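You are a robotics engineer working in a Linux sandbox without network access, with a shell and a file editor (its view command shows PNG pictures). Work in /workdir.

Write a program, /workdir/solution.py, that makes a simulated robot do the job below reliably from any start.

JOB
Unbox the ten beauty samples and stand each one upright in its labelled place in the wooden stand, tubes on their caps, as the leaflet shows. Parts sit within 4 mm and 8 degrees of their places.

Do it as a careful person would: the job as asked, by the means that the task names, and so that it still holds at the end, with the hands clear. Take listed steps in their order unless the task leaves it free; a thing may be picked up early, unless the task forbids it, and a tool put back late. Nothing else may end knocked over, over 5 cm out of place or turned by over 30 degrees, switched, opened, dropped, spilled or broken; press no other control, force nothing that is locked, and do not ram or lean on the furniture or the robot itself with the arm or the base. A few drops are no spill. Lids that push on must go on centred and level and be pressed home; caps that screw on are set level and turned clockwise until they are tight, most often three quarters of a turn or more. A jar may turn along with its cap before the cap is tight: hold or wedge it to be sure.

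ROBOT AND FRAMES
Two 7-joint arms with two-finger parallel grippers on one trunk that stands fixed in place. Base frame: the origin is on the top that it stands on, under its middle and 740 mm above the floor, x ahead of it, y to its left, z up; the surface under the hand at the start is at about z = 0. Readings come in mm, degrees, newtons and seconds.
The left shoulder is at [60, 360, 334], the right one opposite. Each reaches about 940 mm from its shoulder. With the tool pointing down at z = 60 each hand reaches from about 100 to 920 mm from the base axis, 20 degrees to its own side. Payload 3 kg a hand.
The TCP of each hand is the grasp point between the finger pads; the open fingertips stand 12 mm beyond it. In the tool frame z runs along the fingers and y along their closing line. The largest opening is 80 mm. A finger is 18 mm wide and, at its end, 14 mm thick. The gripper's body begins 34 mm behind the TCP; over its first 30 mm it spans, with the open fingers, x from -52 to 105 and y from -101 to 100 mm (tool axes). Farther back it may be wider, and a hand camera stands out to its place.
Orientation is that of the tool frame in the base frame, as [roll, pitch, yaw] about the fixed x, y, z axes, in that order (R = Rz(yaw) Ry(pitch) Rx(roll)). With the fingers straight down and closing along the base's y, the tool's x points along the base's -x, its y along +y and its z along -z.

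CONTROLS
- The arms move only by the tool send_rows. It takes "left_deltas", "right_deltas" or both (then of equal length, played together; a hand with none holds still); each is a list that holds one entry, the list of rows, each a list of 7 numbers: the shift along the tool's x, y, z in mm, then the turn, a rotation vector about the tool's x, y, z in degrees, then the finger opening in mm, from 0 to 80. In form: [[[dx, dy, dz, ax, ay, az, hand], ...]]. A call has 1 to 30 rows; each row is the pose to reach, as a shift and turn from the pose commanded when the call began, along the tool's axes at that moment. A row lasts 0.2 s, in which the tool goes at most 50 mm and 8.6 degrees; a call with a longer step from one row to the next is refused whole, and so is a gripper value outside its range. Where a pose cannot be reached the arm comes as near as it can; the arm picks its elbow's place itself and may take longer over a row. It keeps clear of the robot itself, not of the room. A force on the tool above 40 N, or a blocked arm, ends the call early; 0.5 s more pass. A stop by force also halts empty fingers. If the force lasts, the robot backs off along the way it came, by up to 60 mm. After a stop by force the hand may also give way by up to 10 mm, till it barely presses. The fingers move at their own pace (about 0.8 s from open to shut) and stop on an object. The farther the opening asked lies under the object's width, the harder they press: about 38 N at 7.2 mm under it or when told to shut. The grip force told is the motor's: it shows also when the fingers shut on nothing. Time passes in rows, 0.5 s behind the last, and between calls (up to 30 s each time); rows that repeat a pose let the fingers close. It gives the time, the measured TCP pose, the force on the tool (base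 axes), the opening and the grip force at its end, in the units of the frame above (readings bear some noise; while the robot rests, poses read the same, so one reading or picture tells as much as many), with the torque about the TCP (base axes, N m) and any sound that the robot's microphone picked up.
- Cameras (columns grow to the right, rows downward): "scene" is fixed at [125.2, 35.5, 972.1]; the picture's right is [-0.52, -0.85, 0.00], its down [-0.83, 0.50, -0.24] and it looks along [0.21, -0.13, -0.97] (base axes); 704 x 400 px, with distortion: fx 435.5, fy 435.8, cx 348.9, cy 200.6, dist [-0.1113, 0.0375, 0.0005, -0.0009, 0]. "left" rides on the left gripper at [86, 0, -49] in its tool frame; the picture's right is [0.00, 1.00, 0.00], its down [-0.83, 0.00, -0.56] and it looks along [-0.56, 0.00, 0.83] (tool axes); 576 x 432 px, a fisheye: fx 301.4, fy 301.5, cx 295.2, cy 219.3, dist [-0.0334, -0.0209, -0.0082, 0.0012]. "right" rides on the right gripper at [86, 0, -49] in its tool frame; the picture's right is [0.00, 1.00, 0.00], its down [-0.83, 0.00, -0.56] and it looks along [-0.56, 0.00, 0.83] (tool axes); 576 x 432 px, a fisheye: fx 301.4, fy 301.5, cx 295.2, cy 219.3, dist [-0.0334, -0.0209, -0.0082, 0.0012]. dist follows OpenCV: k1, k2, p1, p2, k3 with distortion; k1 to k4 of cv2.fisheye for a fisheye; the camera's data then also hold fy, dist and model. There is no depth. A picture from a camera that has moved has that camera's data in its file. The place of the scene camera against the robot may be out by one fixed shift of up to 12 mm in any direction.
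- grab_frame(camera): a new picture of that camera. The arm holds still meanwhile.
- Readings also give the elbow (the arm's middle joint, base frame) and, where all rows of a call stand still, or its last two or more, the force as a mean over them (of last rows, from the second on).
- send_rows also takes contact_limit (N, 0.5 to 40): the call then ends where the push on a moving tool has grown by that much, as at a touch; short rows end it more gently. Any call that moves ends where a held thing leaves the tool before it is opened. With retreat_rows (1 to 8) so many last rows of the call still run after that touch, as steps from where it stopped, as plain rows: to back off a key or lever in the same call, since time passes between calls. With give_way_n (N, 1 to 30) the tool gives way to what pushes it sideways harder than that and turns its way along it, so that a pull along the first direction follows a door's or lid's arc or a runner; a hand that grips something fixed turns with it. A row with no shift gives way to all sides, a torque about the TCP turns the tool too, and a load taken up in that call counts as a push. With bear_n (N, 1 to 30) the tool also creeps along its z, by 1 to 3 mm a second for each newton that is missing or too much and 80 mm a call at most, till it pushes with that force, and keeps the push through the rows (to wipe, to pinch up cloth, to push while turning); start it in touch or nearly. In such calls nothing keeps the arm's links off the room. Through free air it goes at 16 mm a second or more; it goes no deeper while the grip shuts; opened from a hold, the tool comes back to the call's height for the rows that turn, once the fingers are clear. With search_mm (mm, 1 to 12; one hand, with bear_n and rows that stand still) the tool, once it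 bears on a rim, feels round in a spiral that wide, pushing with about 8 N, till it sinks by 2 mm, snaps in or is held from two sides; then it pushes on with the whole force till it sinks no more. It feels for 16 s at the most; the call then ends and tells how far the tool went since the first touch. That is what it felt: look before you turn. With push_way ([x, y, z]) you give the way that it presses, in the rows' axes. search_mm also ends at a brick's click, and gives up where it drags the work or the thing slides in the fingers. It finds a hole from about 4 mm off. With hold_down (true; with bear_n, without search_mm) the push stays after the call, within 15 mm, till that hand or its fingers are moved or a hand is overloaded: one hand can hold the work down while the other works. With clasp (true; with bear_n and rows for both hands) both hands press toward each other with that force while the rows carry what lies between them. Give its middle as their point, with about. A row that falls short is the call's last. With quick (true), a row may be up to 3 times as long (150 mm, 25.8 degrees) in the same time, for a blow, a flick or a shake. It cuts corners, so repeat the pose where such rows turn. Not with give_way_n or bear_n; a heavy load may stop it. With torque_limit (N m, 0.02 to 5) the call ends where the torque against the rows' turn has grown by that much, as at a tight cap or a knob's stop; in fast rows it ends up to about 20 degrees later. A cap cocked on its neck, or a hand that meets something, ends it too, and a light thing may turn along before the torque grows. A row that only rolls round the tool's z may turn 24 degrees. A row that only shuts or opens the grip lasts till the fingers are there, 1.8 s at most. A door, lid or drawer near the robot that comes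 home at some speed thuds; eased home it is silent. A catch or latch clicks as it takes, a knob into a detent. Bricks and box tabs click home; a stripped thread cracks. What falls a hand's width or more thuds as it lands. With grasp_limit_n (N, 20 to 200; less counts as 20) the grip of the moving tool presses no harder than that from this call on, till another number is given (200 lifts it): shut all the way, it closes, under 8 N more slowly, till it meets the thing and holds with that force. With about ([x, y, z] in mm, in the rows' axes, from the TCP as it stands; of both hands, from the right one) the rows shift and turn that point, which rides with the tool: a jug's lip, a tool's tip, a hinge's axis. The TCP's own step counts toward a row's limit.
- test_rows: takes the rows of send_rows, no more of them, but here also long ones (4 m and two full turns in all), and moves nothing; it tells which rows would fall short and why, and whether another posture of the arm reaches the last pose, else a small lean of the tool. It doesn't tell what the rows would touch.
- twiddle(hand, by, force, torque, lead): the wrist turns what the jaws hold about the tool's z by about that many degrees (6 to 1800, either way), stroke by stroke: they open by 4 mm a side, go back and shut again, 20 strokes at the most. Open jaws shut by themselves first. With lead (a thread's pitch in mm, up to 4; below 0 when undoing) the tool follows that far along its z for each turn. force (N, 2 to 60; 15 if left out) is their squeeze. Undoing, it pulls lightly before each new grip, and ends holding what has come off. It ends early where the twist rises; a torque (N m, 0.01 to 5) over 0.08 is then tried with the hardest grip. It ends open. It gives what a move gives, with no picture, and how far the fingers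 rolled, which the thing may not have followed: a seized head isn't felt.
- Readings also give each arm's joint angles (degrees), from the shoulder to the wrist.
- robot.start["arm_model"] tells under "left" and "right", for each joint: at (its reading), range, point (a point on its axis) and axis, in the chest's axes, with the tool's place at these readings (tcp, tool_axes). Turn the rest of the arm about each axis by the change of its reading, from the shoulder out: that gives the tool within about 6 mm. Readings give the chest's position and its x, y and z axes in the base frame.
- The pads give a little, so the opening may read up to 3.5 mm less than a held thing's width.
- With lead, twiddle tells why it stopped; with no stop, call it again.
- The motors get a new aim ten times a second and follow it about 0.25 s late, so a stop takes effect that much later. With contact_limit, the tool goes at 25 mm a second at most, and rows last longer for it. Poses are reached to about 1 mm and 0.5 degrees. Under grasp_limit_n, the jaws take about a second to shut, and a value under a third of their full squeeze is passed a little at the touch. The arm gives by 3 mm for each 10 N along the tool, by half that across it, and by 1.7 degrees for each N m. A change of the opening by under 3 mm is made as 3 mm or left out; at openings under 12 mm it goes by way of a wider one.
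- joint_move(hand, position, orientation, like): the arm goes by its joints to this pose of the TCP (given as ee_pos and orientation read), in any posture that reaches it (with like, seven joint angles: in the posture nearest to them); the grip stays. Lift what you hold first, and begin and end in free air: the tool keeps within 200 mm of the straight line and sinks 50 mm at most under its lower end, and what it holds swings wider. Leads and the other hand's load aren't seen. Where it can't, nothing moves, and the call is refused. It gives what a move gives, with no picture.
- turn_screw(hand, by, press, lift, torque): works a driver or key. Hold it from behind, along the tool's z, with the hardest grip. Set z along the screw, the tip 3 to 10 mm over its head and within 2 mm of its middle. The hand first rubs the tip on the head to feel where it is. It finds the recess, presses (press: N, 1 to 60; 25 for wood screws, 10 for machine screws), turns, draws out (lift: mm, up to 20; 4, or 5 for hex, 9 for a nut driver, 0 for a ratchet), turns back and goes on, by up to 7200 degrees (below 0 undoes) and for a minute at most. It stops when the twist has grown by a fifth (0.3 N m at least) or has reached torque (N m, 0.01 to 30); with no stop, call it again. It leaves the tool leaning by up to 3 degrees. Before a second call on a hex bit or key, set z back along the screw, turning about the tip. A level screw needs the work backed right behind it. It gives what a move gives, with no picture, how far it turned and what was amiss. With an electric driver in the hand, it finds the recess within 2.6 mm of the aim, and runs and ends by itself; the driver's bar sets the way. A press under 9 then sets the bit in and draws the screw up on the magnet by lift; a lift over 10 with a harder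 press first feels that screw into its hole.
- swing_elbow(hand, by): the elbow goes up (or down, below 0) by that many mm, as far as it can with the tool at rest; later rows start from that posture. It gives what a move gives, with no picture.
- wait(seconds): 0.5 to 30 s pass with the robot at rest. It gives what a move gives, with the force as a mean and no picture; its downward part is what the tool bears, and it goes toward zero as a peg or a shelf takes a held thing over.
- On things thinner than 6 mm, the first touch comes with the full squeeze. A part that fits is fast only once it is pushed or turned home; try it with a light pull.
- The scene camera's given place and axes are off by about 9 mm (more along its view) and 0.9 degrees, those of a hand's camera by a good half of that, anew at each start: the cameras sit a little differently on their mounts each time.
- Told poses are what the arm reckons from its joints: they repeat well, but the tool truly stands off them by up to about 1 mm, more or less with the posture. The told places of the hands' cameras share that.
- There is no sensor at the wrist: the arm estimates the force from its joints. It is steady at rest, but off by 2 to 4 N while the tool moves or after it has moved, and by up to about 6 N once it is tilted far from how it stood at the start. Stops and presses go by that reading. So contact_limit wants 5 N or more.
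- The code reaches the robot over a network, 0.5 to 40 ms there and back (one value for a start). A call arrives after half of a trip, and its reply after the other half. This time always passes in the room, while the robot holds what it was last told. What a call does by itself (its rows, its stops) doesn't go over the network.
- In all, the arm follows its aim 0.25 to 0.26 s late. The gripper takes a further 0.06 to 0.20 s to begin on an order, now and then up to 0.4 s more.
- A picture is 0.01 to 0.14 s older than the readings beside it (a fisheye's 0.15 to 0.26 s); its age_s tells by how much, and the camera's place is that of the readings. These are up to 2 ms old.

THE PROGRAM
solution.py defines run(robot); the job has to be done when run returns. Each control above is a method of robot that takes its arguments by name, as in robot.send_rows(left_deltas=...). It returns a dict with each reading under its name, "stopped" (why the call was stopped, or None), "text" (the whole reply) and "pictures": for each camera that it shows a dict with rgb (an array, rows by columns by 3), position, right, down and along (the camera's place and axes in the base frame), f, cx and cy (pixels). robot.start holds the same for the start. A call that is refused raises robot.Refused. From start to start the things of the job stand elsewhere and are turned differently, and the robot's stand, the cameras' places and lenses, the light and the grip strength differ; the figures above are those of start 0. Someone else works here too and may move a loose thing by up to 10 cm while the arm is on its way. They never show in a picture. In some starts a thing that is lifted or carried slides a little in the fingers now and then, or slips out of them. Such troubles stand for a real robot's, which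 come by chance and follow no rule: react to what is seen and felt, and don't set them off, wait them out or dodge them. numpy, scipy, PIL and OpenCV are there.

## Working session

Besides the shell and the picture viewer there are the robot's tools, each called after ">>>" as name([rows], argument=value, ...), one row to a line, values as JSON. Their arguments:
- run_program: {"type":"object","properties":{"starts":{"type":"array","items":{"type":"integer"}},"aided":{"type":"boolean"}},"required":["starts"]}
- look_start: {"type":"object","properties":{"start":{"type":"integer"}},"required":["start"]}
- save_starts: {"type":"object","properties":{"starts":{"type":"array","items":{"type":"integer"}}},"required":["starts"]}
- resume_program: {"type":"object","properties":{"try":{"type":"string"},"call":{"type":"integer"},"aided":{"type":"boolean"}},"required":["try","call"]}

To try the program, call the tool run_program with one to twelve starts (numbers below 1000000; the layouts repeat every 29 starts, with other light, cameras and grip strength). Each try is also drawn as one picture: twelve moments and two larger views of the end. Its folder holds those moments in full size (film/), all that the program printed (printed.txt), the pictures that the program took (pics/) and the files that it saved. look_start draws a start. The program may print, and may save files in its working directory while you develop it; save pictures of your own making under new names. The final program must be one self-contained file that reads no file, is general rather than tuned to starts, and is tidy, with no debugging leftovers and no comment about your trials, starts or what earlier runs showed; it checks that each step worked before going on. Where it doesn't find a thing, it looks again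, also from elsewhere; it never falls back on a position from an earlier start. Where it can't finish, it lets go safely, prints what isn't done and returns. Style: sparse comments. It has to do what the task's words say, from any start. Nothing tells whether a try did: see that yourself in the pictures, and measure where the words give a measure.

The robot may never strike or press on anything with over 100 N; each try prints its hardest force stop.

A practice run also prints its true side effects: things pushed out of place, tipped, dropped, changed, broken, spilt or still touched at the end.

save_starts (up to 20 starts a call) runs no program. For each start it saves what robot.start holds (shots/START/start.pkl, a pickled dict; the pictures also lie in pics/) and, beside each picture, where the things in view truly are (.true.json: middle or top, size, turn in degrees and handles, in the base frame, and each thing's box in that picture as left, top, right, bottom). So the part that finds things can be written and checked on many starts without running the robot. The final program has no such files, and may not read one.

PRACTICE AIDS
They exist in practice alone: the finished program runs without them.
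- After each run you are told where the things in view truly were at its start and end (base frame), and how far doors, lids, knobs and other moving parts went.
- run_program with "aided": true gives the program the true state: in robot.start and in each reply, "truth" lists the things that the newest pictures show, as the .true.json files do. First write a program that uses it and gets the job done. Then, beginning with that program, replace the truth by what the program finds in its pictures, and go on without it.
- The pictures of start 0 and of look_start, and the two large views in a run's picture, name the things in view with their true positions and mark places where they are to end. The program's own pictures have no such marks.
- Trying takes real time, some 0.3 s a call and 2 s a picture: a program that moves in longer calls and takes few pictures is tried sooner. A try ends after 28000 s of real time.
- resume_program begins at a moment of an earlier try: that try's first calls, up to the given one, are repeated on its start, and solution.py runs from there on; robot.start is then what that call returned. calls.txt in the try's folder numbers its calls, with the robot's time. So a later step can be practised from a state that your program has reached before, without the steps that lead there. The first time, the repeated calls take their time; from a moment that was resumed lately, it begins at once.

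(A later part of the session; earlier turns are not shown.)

```bash
cd /workdir; cat src/e_plan.py src/f_moves.py
```

```text
# ---------------------------------------------------------------- planning

# way: the turn of the hand about the sample's axis; pitch: its lean about the fingers' closing line.
Grasp = namedtuple('Grasp', 'way pitch height back aside', defaults=(0, 0))
Reach = namedtuple('Reach', 'arm grasp top other_posture')
Put = namedtuple('Put', 'reach at drop')
Meeting = namedtuple('Meeting', 'giver_posture taker_posture grasp')
SAFE_HEIGHT = TOPMOST + 30
TAKE_PLAY, RELEASE_PLAY = 4.5, 2.0
STANDOFF = 70


def hold_of(grasp):
    """The tool's pose in the sample's frame."""
    return pose(grasp.height * UP, rot(Z, grasp.way) @ rot(Y, grasp.pitch) @ DOWN) @ pose((grasp.aside, 0, -grasp.back))


def grasp_of(hold):
    way = np.degrees(np.arctan2(-hold[X, Y], hold[Y, Y]))
    lean = rot(Z, -way) @ hold[:3, :3] @ DOWN
    aside, _, ahead = (hold[:3, 3] * (1, 1, 0)) @ hold[:3, :3]
    return Grasp(way, np.degrees(np.arctan2(lean[X, Z], lean[Z, Z])), hold[Z, 3], -ahead, aside)


def turned(grasp, turn):
    return grasp._replace(way=(grasp.way + turn) % 360)


def sector(arm, grasp):
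    return arm, round(grasp.way / 45) % 8, abs(grasp.pitch) > 50


def backed(tool, distance):
    return tool @ pose(-distance * UP)


def width_at_pads(sample, hold):
    points = carry(inverse(hold), sample.skin)
    between = (abs(points[:, X]) < 10) & (points[:, Z] > -9) & (points[:, Z] < FINGERTIP + 1)
    return np.ptp(points[between, Y]) if between.any() else 0.0


@cache
def opening_for(sample, grasp, play):
    """The opening that lets the fingers slide on and off."""
    along = sample.skin[:, Z] - grasp.height
    passed = ((along > -15) | (abs(grasp.pitch) > 130)) & ((along < 15) | (abs(grasp.pitch) < 50))
    width = 2 * abs(sample.skin[passed] @ hold_of(grasp)[:3, Y]).max()
    return float(np.clip(width + 2 * play, 14, 80))


def crowding(gap):
    return np.inf if gap < 1 else max(0.0, 8 - gap) ** 2 / 3 + 10 / gap ** 2


def by_cost(options, *stages):
    """Yields (cost, option), cheapest first; the stages' costs are worked out only as needed."""
    heap = [(cost, 0, index, option) for index, (cost, option) in enumerate(options)]
    heapq.heapify(heap)
    while heap:
        cost, stage, index, option = heapq.heappop(heap)
        if stage == len(stages):
            yield cost, option
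        elif (extra := stages[stage](*option)) < np.inf:
            heapq.heappush(heap, (cost + extra, stage + 1, index, option))


class Planner:
    """Knows what stands where, and finds grasps and ways that touch nothing."""

    def __init__(self, robot):
        self.robot = robot
        self.arms = [Arm(robot, name) for name in ('right', 'left')]
        self.samples = make_samples()
        self.stand = Thing('stand', STAND, marks=[rim(sample.hole) for sample in self.samples])
        self.box, self.leaflet, self.wall = Thing('box', BOX, 180), Thing('leaflet', LEAFLET), Thing('wall', WALL)
        self.unexplored, self.free_spots = [], []
        self.room = ROOM + placed(pose(robot.start['pictures']['scene']['position']), [block(*[(-50, 50)] * 3)])
        self.random = np.random.default_rng(0)
        self.parked = {arm: self.parking(arm) for arm in self.arms}

    def other(self, arm):
        return self.arms[arm is self.arms[0]]

    def holding(self, sample):
        return next((arm for arm in self.arms if arm.held is sample), None)

    def supports(self):
        return self.room + self.unexplored + self.stand.solids() + self.box.solids()

    def neighbours(self, but=None):
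        skipped = [but] + [arm.held for arm in self.arms]
        return [solid for thing in [self.leaflet, self.wall] + self.samples if thing not in skipped for solid in thing.solids()]

    def obstacles(self, but=None):
        return self.supports() + self.neighbours(but)

    def parking(self, arm):
        """Postures in which the arm keeps out of the other's way."""
        postures = [np.array([-bearing, *rest], float)
                    for rest in ((-20, 0, 135, 0, 65, -45), (-46, 0, 120, 0, 68, -45)) for bearing in (55, 30, 0)]
        gaps = [min(clearance(*arm.balls(joints, 80), self.room), clearance(arm.links(joints)[8:], LINK_RADII[8:], self.room))
                for joints in postures]
        return [joints for joints, gap in zip(postures, gaps) if gap > max(gaps) - 10]

    def gap_between(self, arm, joints, other_joints, load=None, hands=True):
        other = self.other(arm)
        links, other_links = arm.links(joints), other.links(other_joints)
        gap = (gaps_to_links(links, other_links) - LINK_RADII).min()
        if gap > 300:
            return gap
        points, radii = arm.balls(joints, arm.asked, load)
        other_hand = hand_solids(other.tool_at(other_joints), other.asked)
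        gap = min(gap, gaps_to_links(points[::3], other_links).min(), clearance(links, LINK_RADII, other_hand, 80))
        if hands and other.held:
            other_hand += placed(other.tool_at(other_joints) @ inverse(other.hold), other.held.hulls)
        return min(gap, clearance(points[::2], radii[::2], other_hand, 80)) if hands else gap

    def gap_of_links(self, arm, joints, obstacles, load=None):
        links = arm.links(joints)
        return min(clearance(links[8:], LINK_RADII[8:], obstacles),
                   (gaps_to_links(links[-4:], links[:11]) - LINK_RADII[-4:]).min(),
                   gaps_to_links(arm.balls(joints, 80, load)[0][::3], links[:12]).min())

    def gap_all_round(self, arm, joints, obstacles):
        points, radii = arm.balls(joints, arm.asked, arm.load())
        return min(clearance(points[::2], radii[::2], obstacles), self.gap_of_links(arm, joints, obstacles, arm.load()),
                   self.gap_between(arm, joints, self.other(arm).joints, arm.load()))

    def route(self, arm, goal, direct=True):
        """Postures that lead to the goal by straight, free lines in joint space."""
        obstacles = self.obstacles()
        start = arm.joints
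        gaps = [self.gap_all_round(arm, end, obstacles) for end in (start, goal)]
        needed = min(22, min(gaps) - 3)
        if gaps[1] < 2:
            raise Setback(f'no room for the {arm.name} arm')

        def free(first, second):
            count = int(abs(second - first)[:6].max() / 4 + abs(second - first)[6] / 12) + 3
            return all(self.gap_all_round(arm, joints, obstacles) >= needed
                       for joints in self.random.permutation(np.linspace(first, second, count)))

        if direct and free(start, goal):
            return [goal]
        for spread in np.linspace(8, 50, 120):
            via = start + self.random.uniform(0.2, 0.8) * (goal - start) + self.random.normal(0, spread, 7)
            if arm.margin(via).min() > 10 and free(start, via) and free(via, goal):
                return [via, goal]
        raise Setback(f'no free way for the {arm.name} arm')

    def column(self, arm, tool, lowest, obstacles):
        """(cost, top posture, other arm's posture) for the way straight up from a pose, till all is cleared."""
        for extra, rise in ((0, max(SAFE_HEIGHT - lowest, STANDOFF + 10)), (4, STANDOFF + 25)):
            if found := arm.follow([raised(tool, share * rise) for share in (0, 0.33, 0.66, 1)]):
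                break
        else:
            return np.inf, None, None
        strain, postures = found
        best = -np.inf, None
        for aside in self.parked[self.other(arm)]:
            gap = min(self.gap_between(arm, joints, aside) for joints in postures[::3])
            if gap > best[0] + 8:
                best = gap, aside
            if gap >= 60:
                break
        gap = min(best[0], *(self.gap_of_links(arm, joints, obstacles) for joints in postures[::3]))
        return extra + strain + crowding(gap / 3.5), postures[-1], best[1]

    def reaches(self, sample, at, play):
        """Cost functions for holding the sample at a pose: room for the hand, and the arm's posture."""
        supports, neighbours = self.supports(), self.neighbours(sample)
        lowest = carry(at, sample.corners)[:, Z].min()

        @cache
        def room(grasp, drop=0):
            balls = hand_balls(raised(at @ hold_of(grasp), drop), opening_for(sample, grasp, play))
            return crowding(min(clearance(*balls, neighbours, 8), 3 * (clearance(*balls, supports, 4) - 0.7)))

        @cache
        def posture(arm, grasp):
            tool = at @ hold_of(grasp)
            cost, top, aside = self.column(arm, tool, lowest, supports + neighbours)
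            blind = hidden(carry(raised(tool, 35), [CAMERA_PLACE])[0], raised(at, 30)[None, :3, 3], neighbours).any()
            return cost + 4 * blind + 10 * sample.failures[sector(arm, grasp)], top, aside

        return room, posture

    def turns(self, sample):
        """(cost, turn): a sample may stand turned where its shape allows, though label to the front is best."""
        return [(5.0 * (turn != 0), turn) for turn in range(0, 360, max(sample.symmetry, 30))]

    def placings(self, sample, options):
        """Of options (cost, arm, grasp), yields (cost, put) for those that can stand the sample in its place."""
        seat = self.stand.pose @ sample.seat
        room, posture = self.reaches(sample, seat, RELEASE_PLAY)
        options = [(cost + drop / 4, (arm, grasp, drop)) for cost, arm, grasp in options
                   for drop in ((0,) if sample.thin else (0, 4, 8, 11))]
        seen = set()
        for cost, (arm, grasp, drop) in by_cost(options, lambda arm, grasp, drop: room(grasp, drop),
                                                lambda arm, grasp, drop: posture(arm, grasp)[0]):
            if (arm, grasp) not in seen:
                seen.add((arm, grasp))
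                yield cost, Put(Reach(arm, grasp, *posture(arm, grasp)[1:]), seat, drop)

    def top_grasps(self, sample, arms):
        return [(abs(pitch) / 8 + (height - sample.heights[0]) / 4, arm, Grasp(way, pitch, height))
                for arm in arms for way in sample.ways for height in sample.heights
                for pitch in ((0, -10, 10) if sample.thin else (0, -12, 12, -24, 24, -36, 36))]

    def takings(self, sample, options):
        """Of options (cost, arm, grasp), yields (cost, reach) for those that can take the sample where it is."""
        room, posture = self.reaches(sample, sample.pose, TAKE_PLAY)
        options = [(cost, (arm, grasp)) for cost, arm, grasp in options]
        seen = set()
        for cost, (arm, grasp) in by_cost(options, lambda arm, grasp: room(grasp), lambda arm, grasp: posture(arm, grasp)[0]):
            if (arm, grasp[:3]) not in seen:
                seen.add((arm, grasp[:3]))
                yield cost, Reach(arm, grasp, *posture(arm, grasp)[1:])

    def plan_direct(self, sample):
        """The reach for a standing sample with which the same hand can put it in its place."""
        best, choice = np.inf, None
        for count, (cost, put) in enumerate(self.placings(sample, self.top_grasps(sample, self.arms))):
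            if cost + 1 > best or (count > 40 and choice):
                break
            options = [(extra, put.reach.arm, turned(put.reach.grasp, -turn)) for extra, turn in self.turns(sample)]
            extra, take = next(self.takings(sample, options), (np.inf, None))
            if cost + extra < best:
                best, choice = cost + extra, take
        return choice

    def foot_grasps(self, sample):
        """Grasps from above that leave the sample's top end free for the other hand."""
        options = []
        for way in range(0, 360, 10 if sample.symmetry == 10 else 90):
            for pitch in (*range(-180, -59, 10), *range(90, 171, 10)):
                lean = 180 - tilt_of(sample.pose @ hold_of(Grasp(way, pitch, 0)))
                cost = lean / 10 + min(abs(abs(pitch) - 90), 180 - abs(pitch)) / 8 + 6 * (pitch > 0)
                options += [(cost + back / 4 + abs(height - sample.foot_hold) / 4, arm, Grasp(way, pitch, height, back))
                            for arm in self.arms for height in (11, 15, 26, 34) for back in (0, 2, 4, 6, 8, 10)
                            if lean < 45 and height < np.clip(0.4 * sample.length, 12, sample.hulls[0].corners[:, Z].max())]
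        return options

    def meeting(self, sample, giver, given, taken):
        """(cost, meeting) for passing the sample from one hand to the other in the air."""
        taker, obstacles = self.other(giver), self.obstacles(sample)
        holds = {giver: hold_of(given), taker: hold_of(taken)}
        options = []
        for x, y, slope, bearing, roll in grid((340, 420, 500), (-70, 0, 70), range(0, 81, 20), range(-50, 51, 25), (-35, 0, 35)):
            turn = rot(Z, taker.side * 90 + bearing) @ rot(Y, 90 - slope) @ rot(Z, roll - given.way)
            at = pose((x, y, 300), turn)
            cost = sum(((180 - tilt_of(at @ hold)) / 70) ** 2 for hold in holds.values())
            options.append((cost + abs(x - 420) / 160 + abs(y) / 140 + abs(bearing) / 100 + abs(roll) / 100, (at, {})))

        def posture_of(arm):
            def stage(at, postures):
                tool = at @ holds[arm]
                found = arm.follow([tool, backed(tool, STANDOFF)])
                postures[arm] = found and found[1]
                return found[0] if found else np.inf
            return stage

        def room(at, postures):
            gaps = [self.gap_between(giver, postures[giver][0], postures[taker][0], hands=False)]
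            for arm in (giver, taker):
                for joints in postures[arm]:
                    gaps += [clearance(*arm.balls(joints, 80), obstacles), self.gap_of_links(arm, joints, obstacles)]
            return crowding(min(gaps) / 5)

        for cost, (at, postures) in by_cost(options, posture_of(giver), posture_of(taker), room):
            return cost, Meeting(postures[giver][0], postures[taker][1], taken)
        return np.inf, None

    def plan_handover(self, sample, givings):
        """(reach, meeting): the best of the givings (cost, reach) after which the other hand can finish."""
        options = []
        for arm in self.arms:
            takes = [(cost, take) for cost, take in givings if take.arm is not arm][:10]
            puts = itertools.islice(self.placings(sample, self.top_grasps(sample, [arm])), 40 * bool(takes))
            for (put_cost, put), (take_cost, take), (extra, turn) in itertools.product(puts, takes, self.turns(sample)):
                options.append((put_cost + take_cost + extra, (take, turned(put.reach.grasp, -turn))))

        def hands(take, taken):
            giving = hand_solids(hold_of(take.grasp), opening_for(sample, take.grasp, TAKE_PLAY))
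            return crowding(clearance(*hand_balls(hold_of(taken), opening_for(sample, taken, TAKE_PLAY)), giving, 12) / 1.5)

        best, choice = np.inf, (None, None)
        for count, (cost, (take, taken)) in enumerate(by_cost(options, hands)):
            if cost + 5 > best or count > (3 if best < np.inf else 15):
                break
            extra, meeting = self.meeting(sample, take.arm, take.grasp, taken)
            if cost + extra < best:
                best, choice = cost + extra, (take, meeting)
        return choice

    def plan_take(self, sample):
        """A reach that leads on to the sample's place, or else any that frees the sample."""
        if tilt_of(sample.pose) < 40:
            options = self.top_grasps(sample, self.arms)
            reach = self.plan_direct(sample)
        else:
            options = self.foot_grasps(sample)
            reach = self.plan_handover(sample, list(itertools.islice(self.takings(sample, options), 24)))[0]
        reach = reach or next(self.takings(sample, options), (0, None))[1]
        if reach is None:
            raise Setback(f'no way to take the {sample.name}')
        return reach

    def plan_put(self, arm):
        grasp = grasp_of(arm.hold)
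        options = [(cost, arm, turned(grasp, turn)) for cost, turn in self.turns(arm.held)]
        for _, put in self.placings(arm.held, options):
            return put._replace(at=put.at @ spun(Z, put.reach.grasp.way - grasp.way))

    def plan_meeting(self, arm):
        return self.plan_handover(arm.held, [(0, Reach(arm, grasp_of(arm.hold), None, None))])[1]

    def plan_rest(self, arm):
        """A way to set the held sample down on a free part of the table."""
        sample, grasp, obstacles = arm.held, grasp_of(arm.hold), self.obstacles(arm.held)[1:]
        spots = [spot for spot in self.free_spots if clearance(np.array([spot + 20 * UP]), 0, obstacles, 80) > 70]
        spots = sorted(spots, key=lambda spot: size(spot - self.stand.pose[:3, 3]))[:40]
        options = []
        for rest, (_, turn) in itertools.product(sample.rests, self.turns(sample)):
            rest = pose(sample.middle(rest) * (-1, -1, 0)) @ rest @ spun(Z, turn)
            cost = (180 - tilt_of(rest @ arm.hold)) / 10 + tilt_of(rest) / 30
            options += [(cost + rank / 10, (pose(spot, rot(Z, angle)) @ rest, []))
                        for rank, spot in enumerate(spots) for angle in range(0, 360, 45) if cost < 12]

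        def reach(at, found):
            room, posture = self.reaches(sample, at, TAKE_PLAY)
            if room(grasp) == np.inf:
                return np.inf
            cost, *postures = posture(arm, grasp)
            found.append(Reach(arm, grasp, *postures))
            return cost / 10 if cost < 25 else np.inf

        for _, (at, found) in by_cost(options, reach):
            return Put(found[0], at, 0)
        raise Setback(f'no place to set the {sample.name} down')


# ---------------------------------------------------------------- getting about

def hops(arm, start, goal):
    """Splits a line in joint space so that the tool keeps near a straight line in each piece."""
    places = np.array([arm.tool_at(joints)[:3, 3] for joints in np.linspace(start, goal, 9)])
    stray = size(places - np.linspace(places[0], places[-1], 9)).max()
    if stray < 120 and places[:, Z].min() > min(places[0, Z], places[-1, Z]) - 30:
        return [goal]
    return hops(arm, start, (start + goal) / 2) + hops(arm, (start + goal) / 2, goal)


class Mover(Planner):
    def check_grip(self, arm):
        if sample := arm.held:
            sample.pose = arm.tool @ inverse(arm.hold)
            if arm.opening < 0.4:
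                arm.held = None
                sample.forget()
                raise Surprise(f'the {sample.name} left the fingers')

    def travel(self, arm, goal):
        for attempt in range(4):
            if abs(arm.joints - goal).max() < 4 and size(arm.tool[:3, 3] - arm.tool_at(goal)[:3, 3]) < 4:
                return
            path = [arm.joints] + self.route(arm, goal, direct=attempt == 0)
            arrived = all(arm.swing(joints) for pair in zip(path, path[1:]) for joints in hops(arm, *pair))
            self.check_grip(arm)
            if arrived:
                return
        raise Setback(f'the {arm.name} arm did not get there')

    def arrange(self, arm, goal, other_goal):
        """Brings the other arm to its posture and then this one, by way of parking where they cross."""
        other = self.other(arm)
        crossing = int(self.gap_between(other, other_goal, arm.joints, other.load()) < 40)
        for parked_first in ([], [arm], [other, arm])[crossing:]:
            try:
                for each in parked_first:
                    self.travel(each, self.parked[each][0])
                self.travel(other, other_goal)
                return self.travel(arm, goal)
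            except Surprise:
                raise
            except Setback as setback:
                failure = setback
        raise failure

    def go(self, arm, goal, **how):
        reached = arm.glide(goal, **how)
        self.check_grip(arm)
        if not reached:
            raise Setback(f'the {arm.name} hand stopped short')

    def rise(self, arm):
        """Lifts the hand and its load straight up, gently at first, as far toward a safe height as it goes."""
        lowest = arm.balls(arm.joints, arm.opening, arm.load())[0][:, Z].min()
        for rise in np.arange(SAFE_HEIGHT - lowest, 5, -20):
            goal = raised(arm.aim, rise)
            if len(arm.postures(goal)):
                clear = raised(arm.aim, min(rise, 25))
                arm.rows(arm.line(arm.aim, clear, 7) + arm.line(clear, goal, 30))
                break
        self.check_grip(arm)

    def face(self, target, distance, bearing, dip, arms):
        """Brings a hand's camera to look at the target, from as near the given side as it can."""
        obstacles = self.obstacles()
        options = []
        for arm, swerve, steeper, farther in itertools.product(arms, range(-90, 91, 15), (0, -15, 15), (0, 60, 120)):
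            turn = rot(Z, bearing + swerve) @ rot(Y, dip + steeper - CAMERA_DIP) @ DOWN
            sight = rot(Z, bearing + swerve) @ rot(Y, dip + steeper) @ (distance + farther, 0, 0)
            cost = abs(swerve) / 10 + abs(steeper) / 10 + farther / 15 + 5 * bool(arm.held)
            options.append((cost, (arm, pose(target - sight - turn @ CAMERA_PLACE, turn), [])))

        def posture(arm, tool, found):
            best = arm.follow([tool])
            if not best:
                return np.inf
            joints, other = best[1][0], self.other(arm)
            gap = min(clearance(*arm.balls(joints, 80, arm.load()), obstacles), self.gap_of_links(arm, joints, obstacles))
            asides = [aside for aside in [other.joints] + self.parked[other] if self.gap_between(arm, joints, aside) > 50]
            found += [joints] + asides[:1]
            return best[0] if gap > 30 and asides else np.inf

        for _, (arm, _, postures) in by_cost(options, posture):
            self.arrange(arm, *postures)
            return arm
        raise Setback('no place to look from')
```

```bash
cd /workdir; cat src/g_watch.py
```

```text
# ---------------------------------------------------------------- finding and following the things

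# How far a pose may be off: along x, y, z in mm, and round them in degrees.
SETTLED, SHIFTED, TUMBLED = (2, 2, 0.7, 1, 1, 2.5), (8, 8, 0.7, 1, 1, 12), (6, 6, 5, 8, 8, 12)
SEATED = (1.5, 1.5, 1, 2, 2, 4)
HOLDER_SETTLED, HOLDER_SOUGHT = (1.5, 1.5, 0.7, 0.1, 0.1, 0.4), (12, 12, 5, 0.5, 0.5, 4)
HELD, OFFERED, SLID = (1.5, 0.5, 2.5, 1, 2, 1.5), (2, 1, 2, 1, 2.5, 1), (5, 0.7, 6, 1, 8, 1.5)
TOURS = [((380, -330), (380, 330), (380, -80), (380, 100)),
         ((260, -480), (260, 480), (230, -200), (230, 200), (430, -210), (430, 210))]
CELL = 5
TABLE = np.stack(np.meshgrid(np.arange(40.0, 700, CELL), np.arange(-750.0, 751, CELL), 0, indexing='ij'), -1)[:, :, 0]


def levelled(frame):
    return pose(frame[:3, 3] * (1, 1, 0), rot(Z, np.degrees(np.arctan2(frame[Y, X], frame[X, X]))))


def believed(match, edges=0.6):
    return match.seen >= 15 and match.edges > edges and match.edges + match.colour > 1


def belied(match):
    return match.seen >= 50 and match.edges < 0.5 and match.colour < 0.25


def merit(match):
    return (match.edges + 0.5 * match.colour * (1 - match.spill)) * match.seen / (match.seen + 10)


def evidence(views, colour, points, blockers):
    """0 to 1: how well the pictures show that colour at the points."""
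    total, count = 0, 0.5
    for view in views:
        pixels = view.project(carry(inverse(view.camera), points))
        seen = view.shows(pixels)
        seen[seen] = ~hidden(view.camera[:3, 3], points[seen], view.blockers + blockers)
        share = view.share(colour) * (1 - view.share('wood') * (colour != 'wood'))
        total, count = total + seen * share[view.index(pixels)], count + seen
    return np.float32(total / count)


def footprint(corners):
    """A filter for maps of the table that answers to a patch of this shape."""
    half = int(abs(corners[:, :2]).max() / CELL) + 4
    inner = np.zeros((2 * half + 1,) * 2, np.float32)
    cv2.fillConvexPoly(inner, cv2.convexHull(np.int32(corners[:, 1::-1] / CELL + half + 0.5)), 1)
    around = cv2.dilate(inner, np.ones((7, 7))) - inner
    return inner / inner.sum() - 0.8 * around / around.sum()


class Watcher(Mover):
    surveyed = False

    def snap(self, arm, opening=None):
        arm.set_fingers(opening or arm.asked)
        self.check_grip(arm)
        picture = self.robot.grab_frame(camera=arm.name)['pictures'][arm.name]
        return View(arm, picture, arm.solids()[-2:] + self.other(arm).solids())

    def look(self, target, distance, bearing, dip=65, arms=None):
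        arm = self.face(np.asarray(target, float), distance, bearing, dip, arms or self.arms)
        return self.snap(arm, None if arm.held else 80)

    def overview(self, tour):
        return [self.look((x, y, 0), 380, 0, 70, [self.arms[int(y > 0)]]) for x, y in tour]

    def around(self, place, distance):
        return [self.look(place, distance, bearing) for bearing in (35, -35)]

    def scenery(self, but):
        return [solid for thing in [self.stand, self.box] + self.samples if thing is not but for solid in thing.solids()]

    def fit(self, thing, views, guess, spread, pivot=None, rounds=4):
        """Moves the guess along and round the pivot's axes till it matches the pictures."""
        pivot = pose(thing.middle(guess)) if pivot is None else pivot
        rest, scenery = inverse(pivot) @ guess, self.scenery(thing)

        def sighting(view):
            toward = inverse(view.camera) @ pivot
            return Sighting(view, thing, lambda steps: toward @ from_step(steps) @ rest, view.blockers + scenery)

        fit = Fit([sighting(view) for view in views], spread)
        match = fit.fine(fit.rough(np.zeros(6), rounds=rounds)[1] if rounds else np.zeros(6))
        return match._replace(pose=pivot @ from_step(match.steps) @ rest)

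    def table_top(self):
        """A grid of points on the table, the foam and the stand."""
        points = TABLE.copy()
        for frame, hull in self.stand.solids() + self.box.solids()[:1]:
            over = (abs(carry(inverse(frame), TABLE) - hull.middle) < hull.half)[..., :2].all(-1)
            points[over, Z] = hull.corners[:, Z].max()
        return points

    def candidates(self, thing, views, count):
        """Resting poses at which the pictures show the thing's colours."""
        top, blockers = self.table_top(), self.scenery(thing) + self.leaflet.solids()
        colour = next((hull.colour for hull in thing.hulls if hull.colour not in ('white', 'gold')), 'bright')
        corners = np.vstack([hull.corners for hull in thing.hulls if colour in (hull.colour, 'bright')])
        options = []
        for rest in thing.rests:
            shown = evidence(views, colour, top + carry(rest, corners).mean(0) * UP, blockers)
            turn = thing.symmetry if tilt_of(rest) % 180 < 1 else 360
            for angle in np.arange(0, turn, 10) - turn // 20 * 10:
                turned = spun(Z, angle) @ pose(thing.middle(rest) * (-1, -1, 0)) @ rest
                score = cv2.filter2D(shown, -1, footprint(carry(turned, corners)))
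                peaks = (score == cv2.dilate(score, np.ones((9, 9)))) & (score > max(0.5 * score.max(), 0.02))
                options += zip(score[peaks], pose(top[peaks]) @ turned)
        found = []
        for _, at in sorted(options, key=lambda option: -option[0]):
            if all(size(carry(at, thing.corners) - carry(other, thing.corners)).max() > thing.girth / 10 for other in found):
                found.append(at)
            if len(found) == count:
                break
        return found

    def search(self, thing, views, spread):
        matches = [self.fit(thing, views, guess, spread, rounds=5) for guess in self.candidates(thing, views, 6)]
        return max(matches, key=merit, default=Match(None, 0, 0, 0, 0))

    def calibrate(self, arm, views):
        """Finds how the camera really sits on the hand, from pictures of the stand."""
        def sighting(view):
            return Sighting(view, self.stand, lambda steps: inverse(view.camera @ from_step(steps[..., :6]))
                            @ levelled(self.stand.pose) @ from_step(steps[..., 6:]), view.blockers + self.scenery(self.stand))

        fit = Fit([sighting(view) for view in views if view.arm is arm], (4, 4, 6, 0.6, 0.6, 0.6, 5, 5, 0.7, 0.05, 0.05, 1))
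        match = fit.fine(fit.rough(np.zeros(12), rounds=6)[1], (5, 4, 3, 2.5, 2))
        if match.edges < 0.8:
            raise Setback(f'the pictures of the {arm.name} camera do not agree')
        arm.mount = arm.mount @ from_step(match.steps[:6])
        self.stand.pose = levelled(self.stand.pose) @ from_step(match.steps[6:])

    def find_leaflet(self, views):
        """Its plane is the one on which the print of all pictures falls together."""
        sheet = grid([0], range(-450, 451, 4), range(8, 130, 4))
        middle = (self.stand.pose[:3, 3] + self.box.pose[:3, 3]) / 2
        prints = [np.tanh(8 * (cv2.GaussianBlur(view.light, (0, 0), 1.5) - cv2.GaussianBlur(view.light, (0, 0), 5)))
                  for view in views]

        def plane(x, turn):
            return pose((x, middle[Y], 0), rot(Z, turn) @ rot(Y, LEAFLET_LEAN))

        def agreement(option):
            pixels = [view.project(carry(inverse(view.camera) @ plane(*option), sheet)) for view in views]
            shades = np.array([image[view.index(at)] * view.shows(at) for image, view, at in zip(prints, views, pixels)])
            return (shades.sum(0) ** 2 - (shades ** 2).sum(0)).sum()

        best = max(grid(middle[X] + np.arange(120, 330, 4), range(-12, 13, 3)), key=agreement)
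        self.leaflet.pose = plane(*max(best + grid(range(-3, 4), range(-2, 3)), key=agreement))
        self.wall.pose = pose((self.leaflet.pose[X, 3] + 200, 0, 0))

    def survey(self, tour):
        """Finds the stand, the box, the leaflet and the samples, and calibrates the cameras on the way."""
        resting = [sample for sample in self.samples if not self.holding(sample)]
        for thing in [self.stand, self.box] + resting:
            thing.forget()
        self.unexplored = UNEXPLORED + (FAR_SIDE if self.leaflet.pose is None else [])
        views = self.overview(tour)
        for holder in (self.stand, self.box):
            match = self.search(holder, views, HOLDER_SOUGHT)
            if match.colour < 0.35:
                raise Surprise(f'the {holder.name} is not in sight')
            holder.pose = levelled(match.pose)
        for arm in self.arms[::-1]:
            views += [self.look(self.stand.middle(self.stand.pose), 250, -arm.side * bearing, arms=[arm]) for bearing in (0, 60, 30)]
            self.calibrate(arm, views)
        views += self.around(self.box.middle(self.box.pose), 290)
        match = self.fit(self.box, views, self.box.pose, (6, 6, 0.7, 0.1, 0.1, 1))
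        if not believed(match, 0.5):
            raise Surprise('the pictures of the box do not agree')
        self.box.pose = match.pose
        if self.leaflet.pose is None:
            self.find_leaflet(views)
        self.unexplored = []
        for sample in resting:
            sample.pose = self.stand.pose @ sample.seat if sample.done else self.box.pose @ sample.packed
        for sample in resting:
            match = self.fit(sample, views, sample.pose, SETTLED)
            sample.pose = match.pose if believed(match, 0.65) else None
        for sample in resting:
            if sample.pose is None:
                sample.done = False
                sample.last_pose = self.identify(sample, views).pose
        bare = cv2.erode(cv2.blur(evidence(views, 'white', TABLE, self.scenery(None)), (5, 5)), np.ones((15, 15)))
        self.free_spots = TABLE[::8, ::8][bare[::8, ::8] > 0.4]

    def identify(self, sample, views):
        """The best match of a sample: where it was, in its place, in its pocket or anywhere in view."""
        guesses = [(self.box.pose @ sample.packed, SETTLED)] + [(sample.last_pose, TUMBLED)] * (sample.last_pose is not None)
        guesses += [(self.stand.pose @ sample.seat @ spun(Z, turn), (*SEATED[:5], 15)) for turn in range(0, sample.symmetry, 45)]
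        matches = [self.fit(sample, views, *guess) for guess in guesses] + [self.search(sample, views, TUMBLED)]
        return max(matches, key=merit)

    def find(self, sample):
        """Looks for a sample where it was last, then all over the table; what it finds it looks at closely."""
        before = self.box.pose @ sample.packed if sample.last_pose is None else sample.last_pose
        place = sample.middle(before) * (1, 1, 0) + 30 * UP
        for tour in [None] + TOURS:
            views = self.overview(tour) if tour else self.around(place, 260)
            for view in views:
                self.review(view)
            match = self.identify(sample, views)
            if believed(match, 0.5) and (tour or size(sample.middle(match.pose) - place) > 50):
                sample.last_pose = match.pose
                match = self.identify(sample, self.around(sample.middle(match.pose), 240))
            if believed(match, 0.7):
                sample.pose = max(sample.twins(match.pose), key=lambda twin: np.sum(twin[:3, :3] * before[:3, :3]))
                sample.done = self.seated(sample)
                return
        raise Setback(f'the {sample.name} is nowhere to be seen')

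    def seated(self, sample):
        off = inverse(self.stand.pose @ sample.seat) @ sample.pose
        return size(off[:2, 3]) < 3.5 and abs(off[Z, 3]) < 3.5 and tilt_of(off) < 6.5

    def review(self, view):
        """Makes sure that nothing in the picture has been moved."""
        for holder in (self.stand, self.box):
            match = self.fit(holder, [view], holder.pose, HOLDER_SETTLED, rounds=0)
            if match.seen > 150 and match.edges < 0.56:
                self.surveyed = False
                raise Surprise(f'the {holder.name} has been moved')
        for sample in self.samples:
            if sample.pose is not None and not sample.done and not self.holding(sample):
                if belied(self.fit(sample, [view], sample.pose, SETTLED, rounds=0)):
                    sample.forget()
                    raise Surprise(f'the {sample.name} has been moved')

    def sight(self, arm, sample):
        """Measures the sample just under the hand."""
        view, before = self.snap(arm), sample.pose
        self.review(view)
        match = self.fit(sample, [view], before, SETTLED)
        if not believed(match, 0.75):
            match = max(match, self.fit(sample, [view], before, SHIFTED, rounds=6), key=merit)
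        sample.pose = match.pose
        if not believed(match) or size(carry(match.pose, sample.corners) - carry(before, sample.corners)).max() > 7:
            sample.forget()
            raise Surprise(f'the {sample.name} has been moved')

    def measure_hold(self, arm, view, *more_views):
        """Measures how the sample sits in the fingers; tells how far that is from what was thought."""
        sample = arm.held
        before = arm.tool @ inverse(arm.hold)
        spread = HELD if view.arm is arm else OFFERED
        match = self.fit(sample, [view], before, spread, arm.tool)
        if not believed(match, 0.8) or abs(match.steps / spread).max() > 2.5:
            views = [view, *more_views]
            swung = [arm.tool @ spun(Y, swing) @ inverse(arm.hold) for swing in (0, -15, 15, -30, 30, -50, 50)]
            wide = max((self.fit(sample, views, guess, SLID, arm.tool, rounds=5) for guess in swung), key=merit)
            wide = self.fit(sample, [view], wide.pose, spread, arm.tool)
            match = wide if merit(wide) > merit(match) + 0.06 else match
        if believed(match, 0.55):
            sample.pose, arm.hold = match.pose, inverse(match.pose) @ arm.tool
        return size(carry(sample.pose, sample.corners) - carry(before, sample.corners)).max()

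    def measure_stand(self, view):
        match = self.fit(self.stand, [view], levelled(self.stand.pose), HOLDER_SETTLED)
        if believed(match, 0.7):
            for sample in self.samples:
                if sample.done:
                    sample.pose = match.pose @ inverse(self.stand.pose) @ sample.pose
            self.stand.pose = match.pose

    def inspect(self, sample, views):
        """Checks that a sample stands in its place; if in doubt, it has to be looked for."""
        match = self.fit(sample, views, sample.pose, SEATED)
        expected, sample.pose = sample.pose, match.pose
        sample.done = believed(match, 0.65) and self.seated(sample)
        sample.pose = expected
        if not sample.done:
            sample.forget()
```

```bash
cd /workdir; cat src/h_job.py; cat dev/spy.py dev/build.sh dev/tr.sh dev/vz.py
```

```text
# ---------------------------------------------------------------- the job

HOVER = 14
NUDGES = [(0, 0), (0, 0), (2, 0), (-2, 0), (0, 2), (0, -2)]


class Job(Watcher):
    @contextmanager
    def trying(self, sample, reach):
        """Brings the arms to a reach, and counts it against that reach if the work there fails."""
        try:
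            self.arrange(reach.arm, reach.top, reach.other_posture)
            yield reach.arm
        except Surprise:
            raise
        except Setback:
            sample.failures[sector(reach.arm, reach.grasp)] += 1
            raise

    def close_on(self, arm, sample, grasp):
        """Slides the open fingers over the sample and grips it."""
        hold, opening = hold_of(grasp), arm.asked
        self.go(arm, arm.trimmed(sample.pose @ hold), pace=5, contact_limit=8)
        arm.set_fingers(0)
        if arm.opening < 0.4 or abs(arm.opening + 1.3 - width_at_pads(sample, hold)) > 4:
            arm.set_fingers(opening)
            raise Setback(f'the fingers missed the {sample.name}')
        arm.held, arm.hold = sample, hold

    def take(self, sample):
        reach = self.plan_take(sample)
        hold = hold_of(reach.grasp)
        with self.trying(sample, reach) as arm:
            self.review(self.snap(arm, opening_for(sample, reach.grasp, TAKE_PLAY)))
            self.go(arm, raised(sample.pose @ hold, STANDOFF))
            self.sight(arm, sample)
            try:
                self.go(arm, raised(sample.pose @ hold, 40))
                self.close_on(arm, sample, reach.grasp)
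            except Setback:
                sample.forget()
                raise
            self.rise(arm)
            self.measure_hold(arm, self.snap(arm))

    def hand_over(self, giver, meeting):
        sample, taker = giver.held, self.other(giver)
        self.arrange(taker, meeting.taker_posture, meeting.giver_posture)
        own_view = self.snap(giver)
        if self.measure_hold(giver, self.snap(taker, opening_for(sample, meeting.grasp, TAKE_PLAY)), own_view) > 8:
            raise Surprise(f'the {sample.name} has slid in the fingers')
        start = taker.aim
        try:
            self.go(taker, backed(sample.pose @ hold_of(meeting.grasp), 45))
            self.close_on(taker, sample, meeting.grasp)
        except Setback:
            sample.failures[sector(taker, meeting.grasp)] += 1
            taker.glide(start, pace=15)
            self.check_grip(giver)
            raise
        giver.held = None
        giver.set_fingers(opening_for(sample, grasp_of(giver.hold), TAKE_PLAY))
        giver.glide(backed(giver.aim, STANDOFF), pace=15)
        self.measure_hold(taker, self.snap(taker))

    def lower(self, arm, goal):
        """Lowers the held sample slowly till it touches; tells how far above the goal it stays."""
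        depth, goal = arm.tool[Z, 3] - goal[Z, 3], arm.trimmed(goal)
        steps = [*np.arange(1.5, min(depth, 10), 1.5), *np.arange(12, depth - 1, 3), depth, depth]
        arm.rows([raised(goal, depth - step) for step in steps], contact_limit=6)
        self.check_grip(arm)
        return arm.tool[Z, 3] - goal[Z, 3]

    def release(self, arm, at, play):
        sample, arm.held = arm.held, None
        sample.pose = at
        arm.set_fingers(opening_for(sample, grasp_of(arm.hold), play))
        self.rise(arm)

    def align(self, arm):
        view = self.snap(arm)
        self.review(view)
        self.measure_stand(view)
        if self.measure_hold(arm, view) > 6:
            raise Surprise(f'the {arm.held.name} has slid in the fingers')

    def put(self, sample, put):
        seat = inverse(self.stand.pose) @ put.at
        with self.trying(sample, put.reach) as arm:
            self.align(arm)
            for nudge in NUDGES:
                self.go(arm, raised(self.stand.pose @ seat @ arm.hold, HOLE_DEPTH + HOVER))
                self.align(arm)
                goal = self.stand.pose @ seat @ arm.hold
                goal = pose(np.r_[nudge[0] * unit(goal[:2, X]) + nudge[1] * unit(goal[:2, Y]), 0]) @ goal
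                self.go(arm, raised(goal, HOLE_DEPTH + 4), pace=5, contact_limit=8)
                if self.lower(arm, raised(goal, put.drop - 0.5)) < max(2.5, 7 - put.drop):
                    break
            else:
                sample.failures['put'] += 1
                raise Setback(f'the {sample.name} did not go in')
            self.release(arm, self.stand.pose @ seat, RELEASE_PLAY)
        view = self.snap(arm)
        self.measure_stand(view)
        self.inspect(sample, [view])

    def set_down(self, arm):
        sample, put = arm.held, self.plan_rest(arm)
        self.arrange(arm, put.reach.top, put.reach.other_posture)
        self.measure_hold(arm, self.snap(arm))
        self.go(arm, raised(put.at @ arm.hold, HOVER))
        self.lower(arm, raised(put.at @ arm.hold, -4))
        self.release(arm, put.at, TAKE_PLAY)
        sample.forget()

    def advance(self, sample):
        """Takes the next step that the state of things calls for."""
        arm = self.holding(sample)
        missing = [each for each in self.samples if each.pose is None and each.failures['find'] < 2]
        if not self.surveyed:
            self.surveys += 1
            self.survey(TOURS[self.surveys % 3 == 0])
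            self.surveyed = True
        elif missing:
            try:
                self.find(missing[0])
            except Surprise:
                raise
            except Setback:
                missing[0].failures['find'] += 1
                raise
        elif sample.pose is None:
            return
        elif arm is None:
            self.take(sample)
        elif not sample.thin and sample.failures.pop('put', 0):
            self.set_down(arm)
        elif put := self.plan_put(arm):
            self.put(sample, put)
        elif meeting := self.plan_meeting(arm):
            self.hand_over(arm, meeting)
        else:
            self.set_down(arm)

    def attempt(self, step, *arguments):
        try:
            step(*arguments)
        except Setback as setback:
            print(setback)
            for arm in self.arms:
                with suppress(Surprise):
                    self.rise(arm)

    def bring(self, sample):
        for _ in range(16):
            if not sample.done:
                self.attempt(self.advance, sample)
        for _ in range(3):
            if arm := self.holding(sample):
                self.attempt(self.set_down, arm)

    def check_all(self):
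        views = [self.look(self.stand.middle(self.stand.pose), 280, bearing, 55) for bearing in (-40, 0, 40)]
        self.measure_stand(views[1])
        for sample in self.samples:
            if sample.done:
                self.inspect(sample, views)

    def run(self):
        self.surveys = 0
        for arm in self.arms:
            arm.glide(raised(arm.aim, max(0, 360 - arm.aim[Z, 3])))
        for _ in range(3):
            for sample in self.samples:
                self.bring(sample)
            if self.surveyed:
                self.attempt(self.check_all)
            if all(sample.done for sample in self.samples):
                break
        right, left = self.arms
        self.attempt(self.arrange, right, self.parked[right][0], self.parked[left][0])
        left_over = [sample.name for sample in self.samples if not sample.done]
        print(f'Not in their places: {", ".join(left_over)}.' if left_over else 'All ten samples stand in their places.')


def run(robot):
    Job(robot).run()


import pickle as _pk, traceback as _tb, time as _tm, sys as _sys
_KEYS=dict(zip([s.name for s in make_samples()],['large','small','shampoo','mask','hand cream','polish','vial','lipstick','balm','serum']),stand='sample stand',box='july')
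def _who(k=2,n=9):
    f=_sys._getframe(k); out=[]
    while f and len(out)<n:
        if f.f_code.co_name not in('<genexpr>','<listcomp>','run','call','<module>','__enter__','attempt','advance','bring','rows','glide','_fit','_run'): out.append(f.f_code.co_name)
        if f.f_code.co_name=='run': break
        f=f.f_back
    return '<'.join(out)
class _Spy:
    def __init__(s,r):
        s.r=r; s.start=r.start; s.Refused=r.Refused; s.log=[]; s.calls=[]; s.last=r.start; s.txt=open('trace.txt','w'); s.n=0; s.job=None; s.truth={}; s.refused=0; s.forces=0
    def note(s,t): s.txt.write(t+'\n'); s.txt.flush()
    def __getattr__(s,name):
        def call(**kw):
            s.n+=1; who=_who(1)
            try: r=getattr(s.r,name)(**kw)
            except s.Refused as e:
                s.n-=1; s.refused+=1; s.note(f"  REFUSED {who} {kw.get('hand')} {np.round(kw.get('like',0))} {str(e)[:150]}"); raise
            st={k:v for k,v in r.items() if k not in('pictures','truth','text')}
            if name=='grab_frame':
                J=s.job; a=[a for a in J.arms if a.name==kw['camera']][0]
                r2={k:v for k,v in r.items() if k!='text'}; r2['state']={k:v for k,v in s.last.items() if k not in('pictures','truth','text')}; r2['call']=s.n
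                r2['extra']=dict(hold=a.hold,held=a.held and a.held.name,holds={b.name:(b.held and b.held.name,b.hold) for b in J.arms},stand=J.stand.pose,box=J.box.pose,leaflet=J.leaflet.pose,wall=J.wall.pose,poses={x.name:x.pose for x in J.samples},last={x.name:x.last_pose for x in J.samples},done={x.name:x.done for x in J.samples},mounts=[b.mount for b in J.arms])
                s.truth={t['name']:t for t in r.get('truth',[])}
                s.log.append((who.replace('snap<',''),kw['camera'],r2)); s.note(f'{s.n} PIC {len(s.log)-1} {kw["camera"][0]} {who}')
            elif name!='test_rows':
                s.last=r; h=kw.get('hand') or ('left' if 'left_deltas' in kw else 'right')
                odd={k:v for k,v in st.items() if k not in s.start and 'mean' not in k and 'allow' not in k and 'stopped' not in k}
                stop=str(r['stopped'] or '').replace('the force on the tool changed by as much as was asked','CONTACT')
                line=f"{s.n} t{r['t']} {name[:4]} {h[0]} {who} p{np.round(r[h+'_ee_pos'],1)} q{np.round(r[h+'_joint angles']).astype(int)} F{r[h+'_force']} op{r[h+'_opening']} {stop} {odd or ''}"
                s.note(line); s.calls.append((s.n,name,kw,st))
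                if (r['stopped'] or odd) and not ('lower' in who and 'CONTACT' in stop and 'heard' not in odd): print(s.n,who,stop[:90],str(odd or '')[:90])
            return r
        return call
_S=None
_fit0=Watcher.fit
def _fit(self,thing,views,guess,spread,pivot=None,rounds=4):
    m=_fit0(self,thing,views,guess,spread,pivot,rounds); who=_who(2,3)
    if 'review' in who and (m.seen<50 or m.edges>0.68): return m
    t=[t for n,t in _S.truth.items() if _KEYS[thing.name] in n and 'leaflet' not in n]
    e=f" err{thing.middle(m.pose)-t[0]['centre']} tilt{tilt_of(m.pose):.0f}/{t[0]['tilt']}" if t else ''
    _S.note(f"    fit {who} {thing.name} v{len(views)} e{m.edges:.2f} c{m.colour:.2f} s{m.spill:.2f} n{m.seen} {m.steps} at{thing.middle(m.pose)}{e}")
    return m
Watcher.fit=_fit
def _wrap(name):
    f=getattr(Job,name)
    def call(self,*a):
        t=_tm.time(); r=f(self,*a)
        def d(x):
            if isinstance(x,Reach): return f"{x.arm.name[0]}{np.array(x.grasp)}"
            if isinstance(x,Put): return f"{d(x.reach)} drop {x.drop}"
            if isinstance(x,Meeting): return str(np.array(x.grasp))
            return str(getattr(x,'name',x if x is None or isinstance(x,float) else ''))[:14]
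        _S.note(f"  == {name} {d(a[0])} -> {d(r)} {_tm.time()-t:.1f}s"); return r
    setattr(Job,name,call)
for _n in ('plan_take','plan_put','plan_meeting','plan_rest','lower'): _wrap(_n)
_print=print
def print(*a):
    _print(f'[{_S.n}]',*a); _S.note('!!! '+' '.join(map(str,a)))
def run(robot):
    global _S
    np.set_printoptions(precision=1,suppress=True,linewidth=200)
    _S=s=_Spy(robot); t0=_tm.time()
    try: s.job=Job(s); s.job.run()
    except Exception: _tb.print_exc(limit=-5)
    finally:
        _pk.dump(s.log,open('log.pkl','wb')); _pk.dump((robot.start,s.calls),open('calls.pkl','wb')); print('real',round(_tm.time()-t0),'cpu',round(_tm.process_time()),'pics',len(s.log),'t',s.last['t'],'refused',s.refused)
cd /workdir; cat src/*.py > final.py; cat final.py ${1:-dev/spy.py} > solution.py; python3 -c "import solution"
# usage: tr.sh run from to [width] [grep]
awk -v a=$2 -v b=$3 '($1+0>=a && $1+0<=b) {on=1} ($1+0>b) {on=0} on' runs/$1/trace.txt | grep -E "${5:-.}" | sed -e 's/swing<travel<//; s/the commanded pose.*//; s/  */ /g; s/\[ /[/g; s/ \]/]/g; s/\(\.[0-9][0-9]\)[0-9]*/\1/g; s/set_fingers/sf/' | cut -c1-${4:-170}
import sys,pickle,time,copy; sys.path.insert(0,'/workdir/dev')
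from mock import *
from sheet import sheet
np.set_printoptions(precision=2,suppress=True,linewidth=220)
import os
ns=load(*sorted(f[:-3] for f in os.listdir('/workdir/src') if f.endswith('.py') and f[0] in os.environ.get('PARTS','abcdefg'))); globals().update(ns)
class Run:
    def __init__(s,name,cal=True):
        s.name=name; s.L=pickle.load(open(f'/workdir/runs/{name}/log.pkl','rb')); s.start,s.calls=pickle.load(open(f'/workdir/runs/{name}/calls.pkl','rb'))
        s.J=Watcher(s); s.A={a.name:a for a in s.J.arms}
        f=f'/workdir/v/mount_{name}.pkl'
        if cal and os.path.exists(f):
            for a,m in zip(s.J.arms,pickle.load(open(f,'rb'))): a.mount=m
        elif cal and 'mounts' in s.L[-1][2]['extra']:
            for a,m in zip(s.J.arms,s.L[-1][2]['extra']['mounts']): a.mount=m
        for a in s.J.arms: s.view([c for t,c,r in s.L].index(a.name))
    def view(s,i):
        t,c,r=s.L[i]
        for a in s.J.arms: a.read(r['state'])
        a=s.A[c]; v=View(a,r['pictures'][c],a.solids()[-2:]+s.J.other(a).solids()); v.tag=t; v.truth={x['name']:x for x in r.get('truth',[])}; v.extra=r['extra']; v.rgb=r['pictures'][c]['rgb']; v.i=i
        return v
    def true(s,views,x):
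        k={'stand':'sample stand','box':'july','leaflet':'leaflet'}.get(x.name) or KEYS[s.J.samples.index(x)]
        for v in views:
            for n,t in v.truth.items():
                if k in n and ('leaflet' in n)==(k=='leaflet'): return t
    def restore(s,v):
        for x in s.J.samples: x.pose=v.extra['poses'][x.name]
        for k in('stand','box','leaflet','wall'):
            if k in v.extra: getattr(s.J,k).pose=v.extra[k]
    def world(s,v):
        s.restore(v)
        T={n:t for n,t in v.truth.items()}
        for n,t in T.items():
            if n=='sample stand': s.J.stand.pose=tpose(ns,t)
            elif 'july' in n: s.J.box.pose=tpose(ns,t)
            for k,x in zip(KEYS,s.J.samples):
                if k in n and 'leaflet' not in n and (x.pose is None or t['tilt']<3): x.pose=tpose(ns,t)
        if v.extra['held']:
            x=[x for x in s.J.samples if x.name==v.extra['held']][0]; x.pose=v.tool@inverse(v.extra['hold'])
    def blockers(s,v,thing):
        return v.blockers+[q for x in s.J.samples+[s.J.stand,s.J.box] if x is not thing for q in x.solids()]
def draw(im,sg,steps,sc,col=(0,0,255),count=400):
    o,_=sg.outline(steps,count)
    for p,c in zip(sg.pixels(o.points,steps),o.contour): cv2.circle(im,tuple(((p+.5)*sc*8-4).astype(int)),8 if sc>1.5 else 4,col if c else (255,255,0),-1,cv2.LINE_AA,3)
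def big(v,sc,gain=1): return cv2.convertScaleAbs(cv2.resize(v.rgb[:,:,::-1],None,fx=sc,fy=sc,interpolation=cv2.INTER_CUBIC),alpha=gain)
RUNS=['012_start28','012_start15','012_start27','012_start20','011_start15','011_start28','010_start2']
def crop(v,sg,steps,H=420,W=300,gain=1.3,over=True):
    uv=sg.pixels(sg.thing.corners,steps); c=(uv.min(0)+uv.max(0))/2; sc=min(W/(np.ptp(uv[:,0])+24),H/(np.ptp(uv[:,1])+24),6)
    M=np.array([[-sc,0,W/2+sc*c[0]],[0,-sc,H/2+sc*c[1]]]); im=cv2.warpAffine(v.rgb[:,:,::-1],M,(W,H),flags=cv2.INTER_CUBIC)
    im=(255*(im/255.*gain).clip(0,1)**.8).astype(np.uint8)
    if over:
        o,_=sg.outline(steps,160)
        for p,k in zip(sg.pixels(o.points,steps),o.contour): cv2.circle(im,tuple(((M[:,:2]@p+M[:,2])*8).astype(int)),7,(0,255,0) if k else (255,255,0),-1,cv2.LINE_AA,3)
    return im
def label(im,s):
    for i,t in enumerate(s.split('\n')): cv2.putText(im,t,(3,14+15*i),0,.45,(0,0,255),1,cv2.LINE_AA)
    return im
def at(R,v,x,P): return Sighting(v,x,lambda p:inverse(v.camera)@P,R.blockers(v,x))
def show(R,v,x,P,text='',**k): return label(crop(v,at(R,v,x,P),np.zeros(6),**k),f'{v.i} {v.tag}\n{text}')
def yaw(P): return np.degrees(np.arctan2(-P[0,1],P[1,1]))
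def fm(m): return f'e{m.edges:.2f} c{m.colour:.2f} s{m.spill:.2f} n{m.seen}'
```

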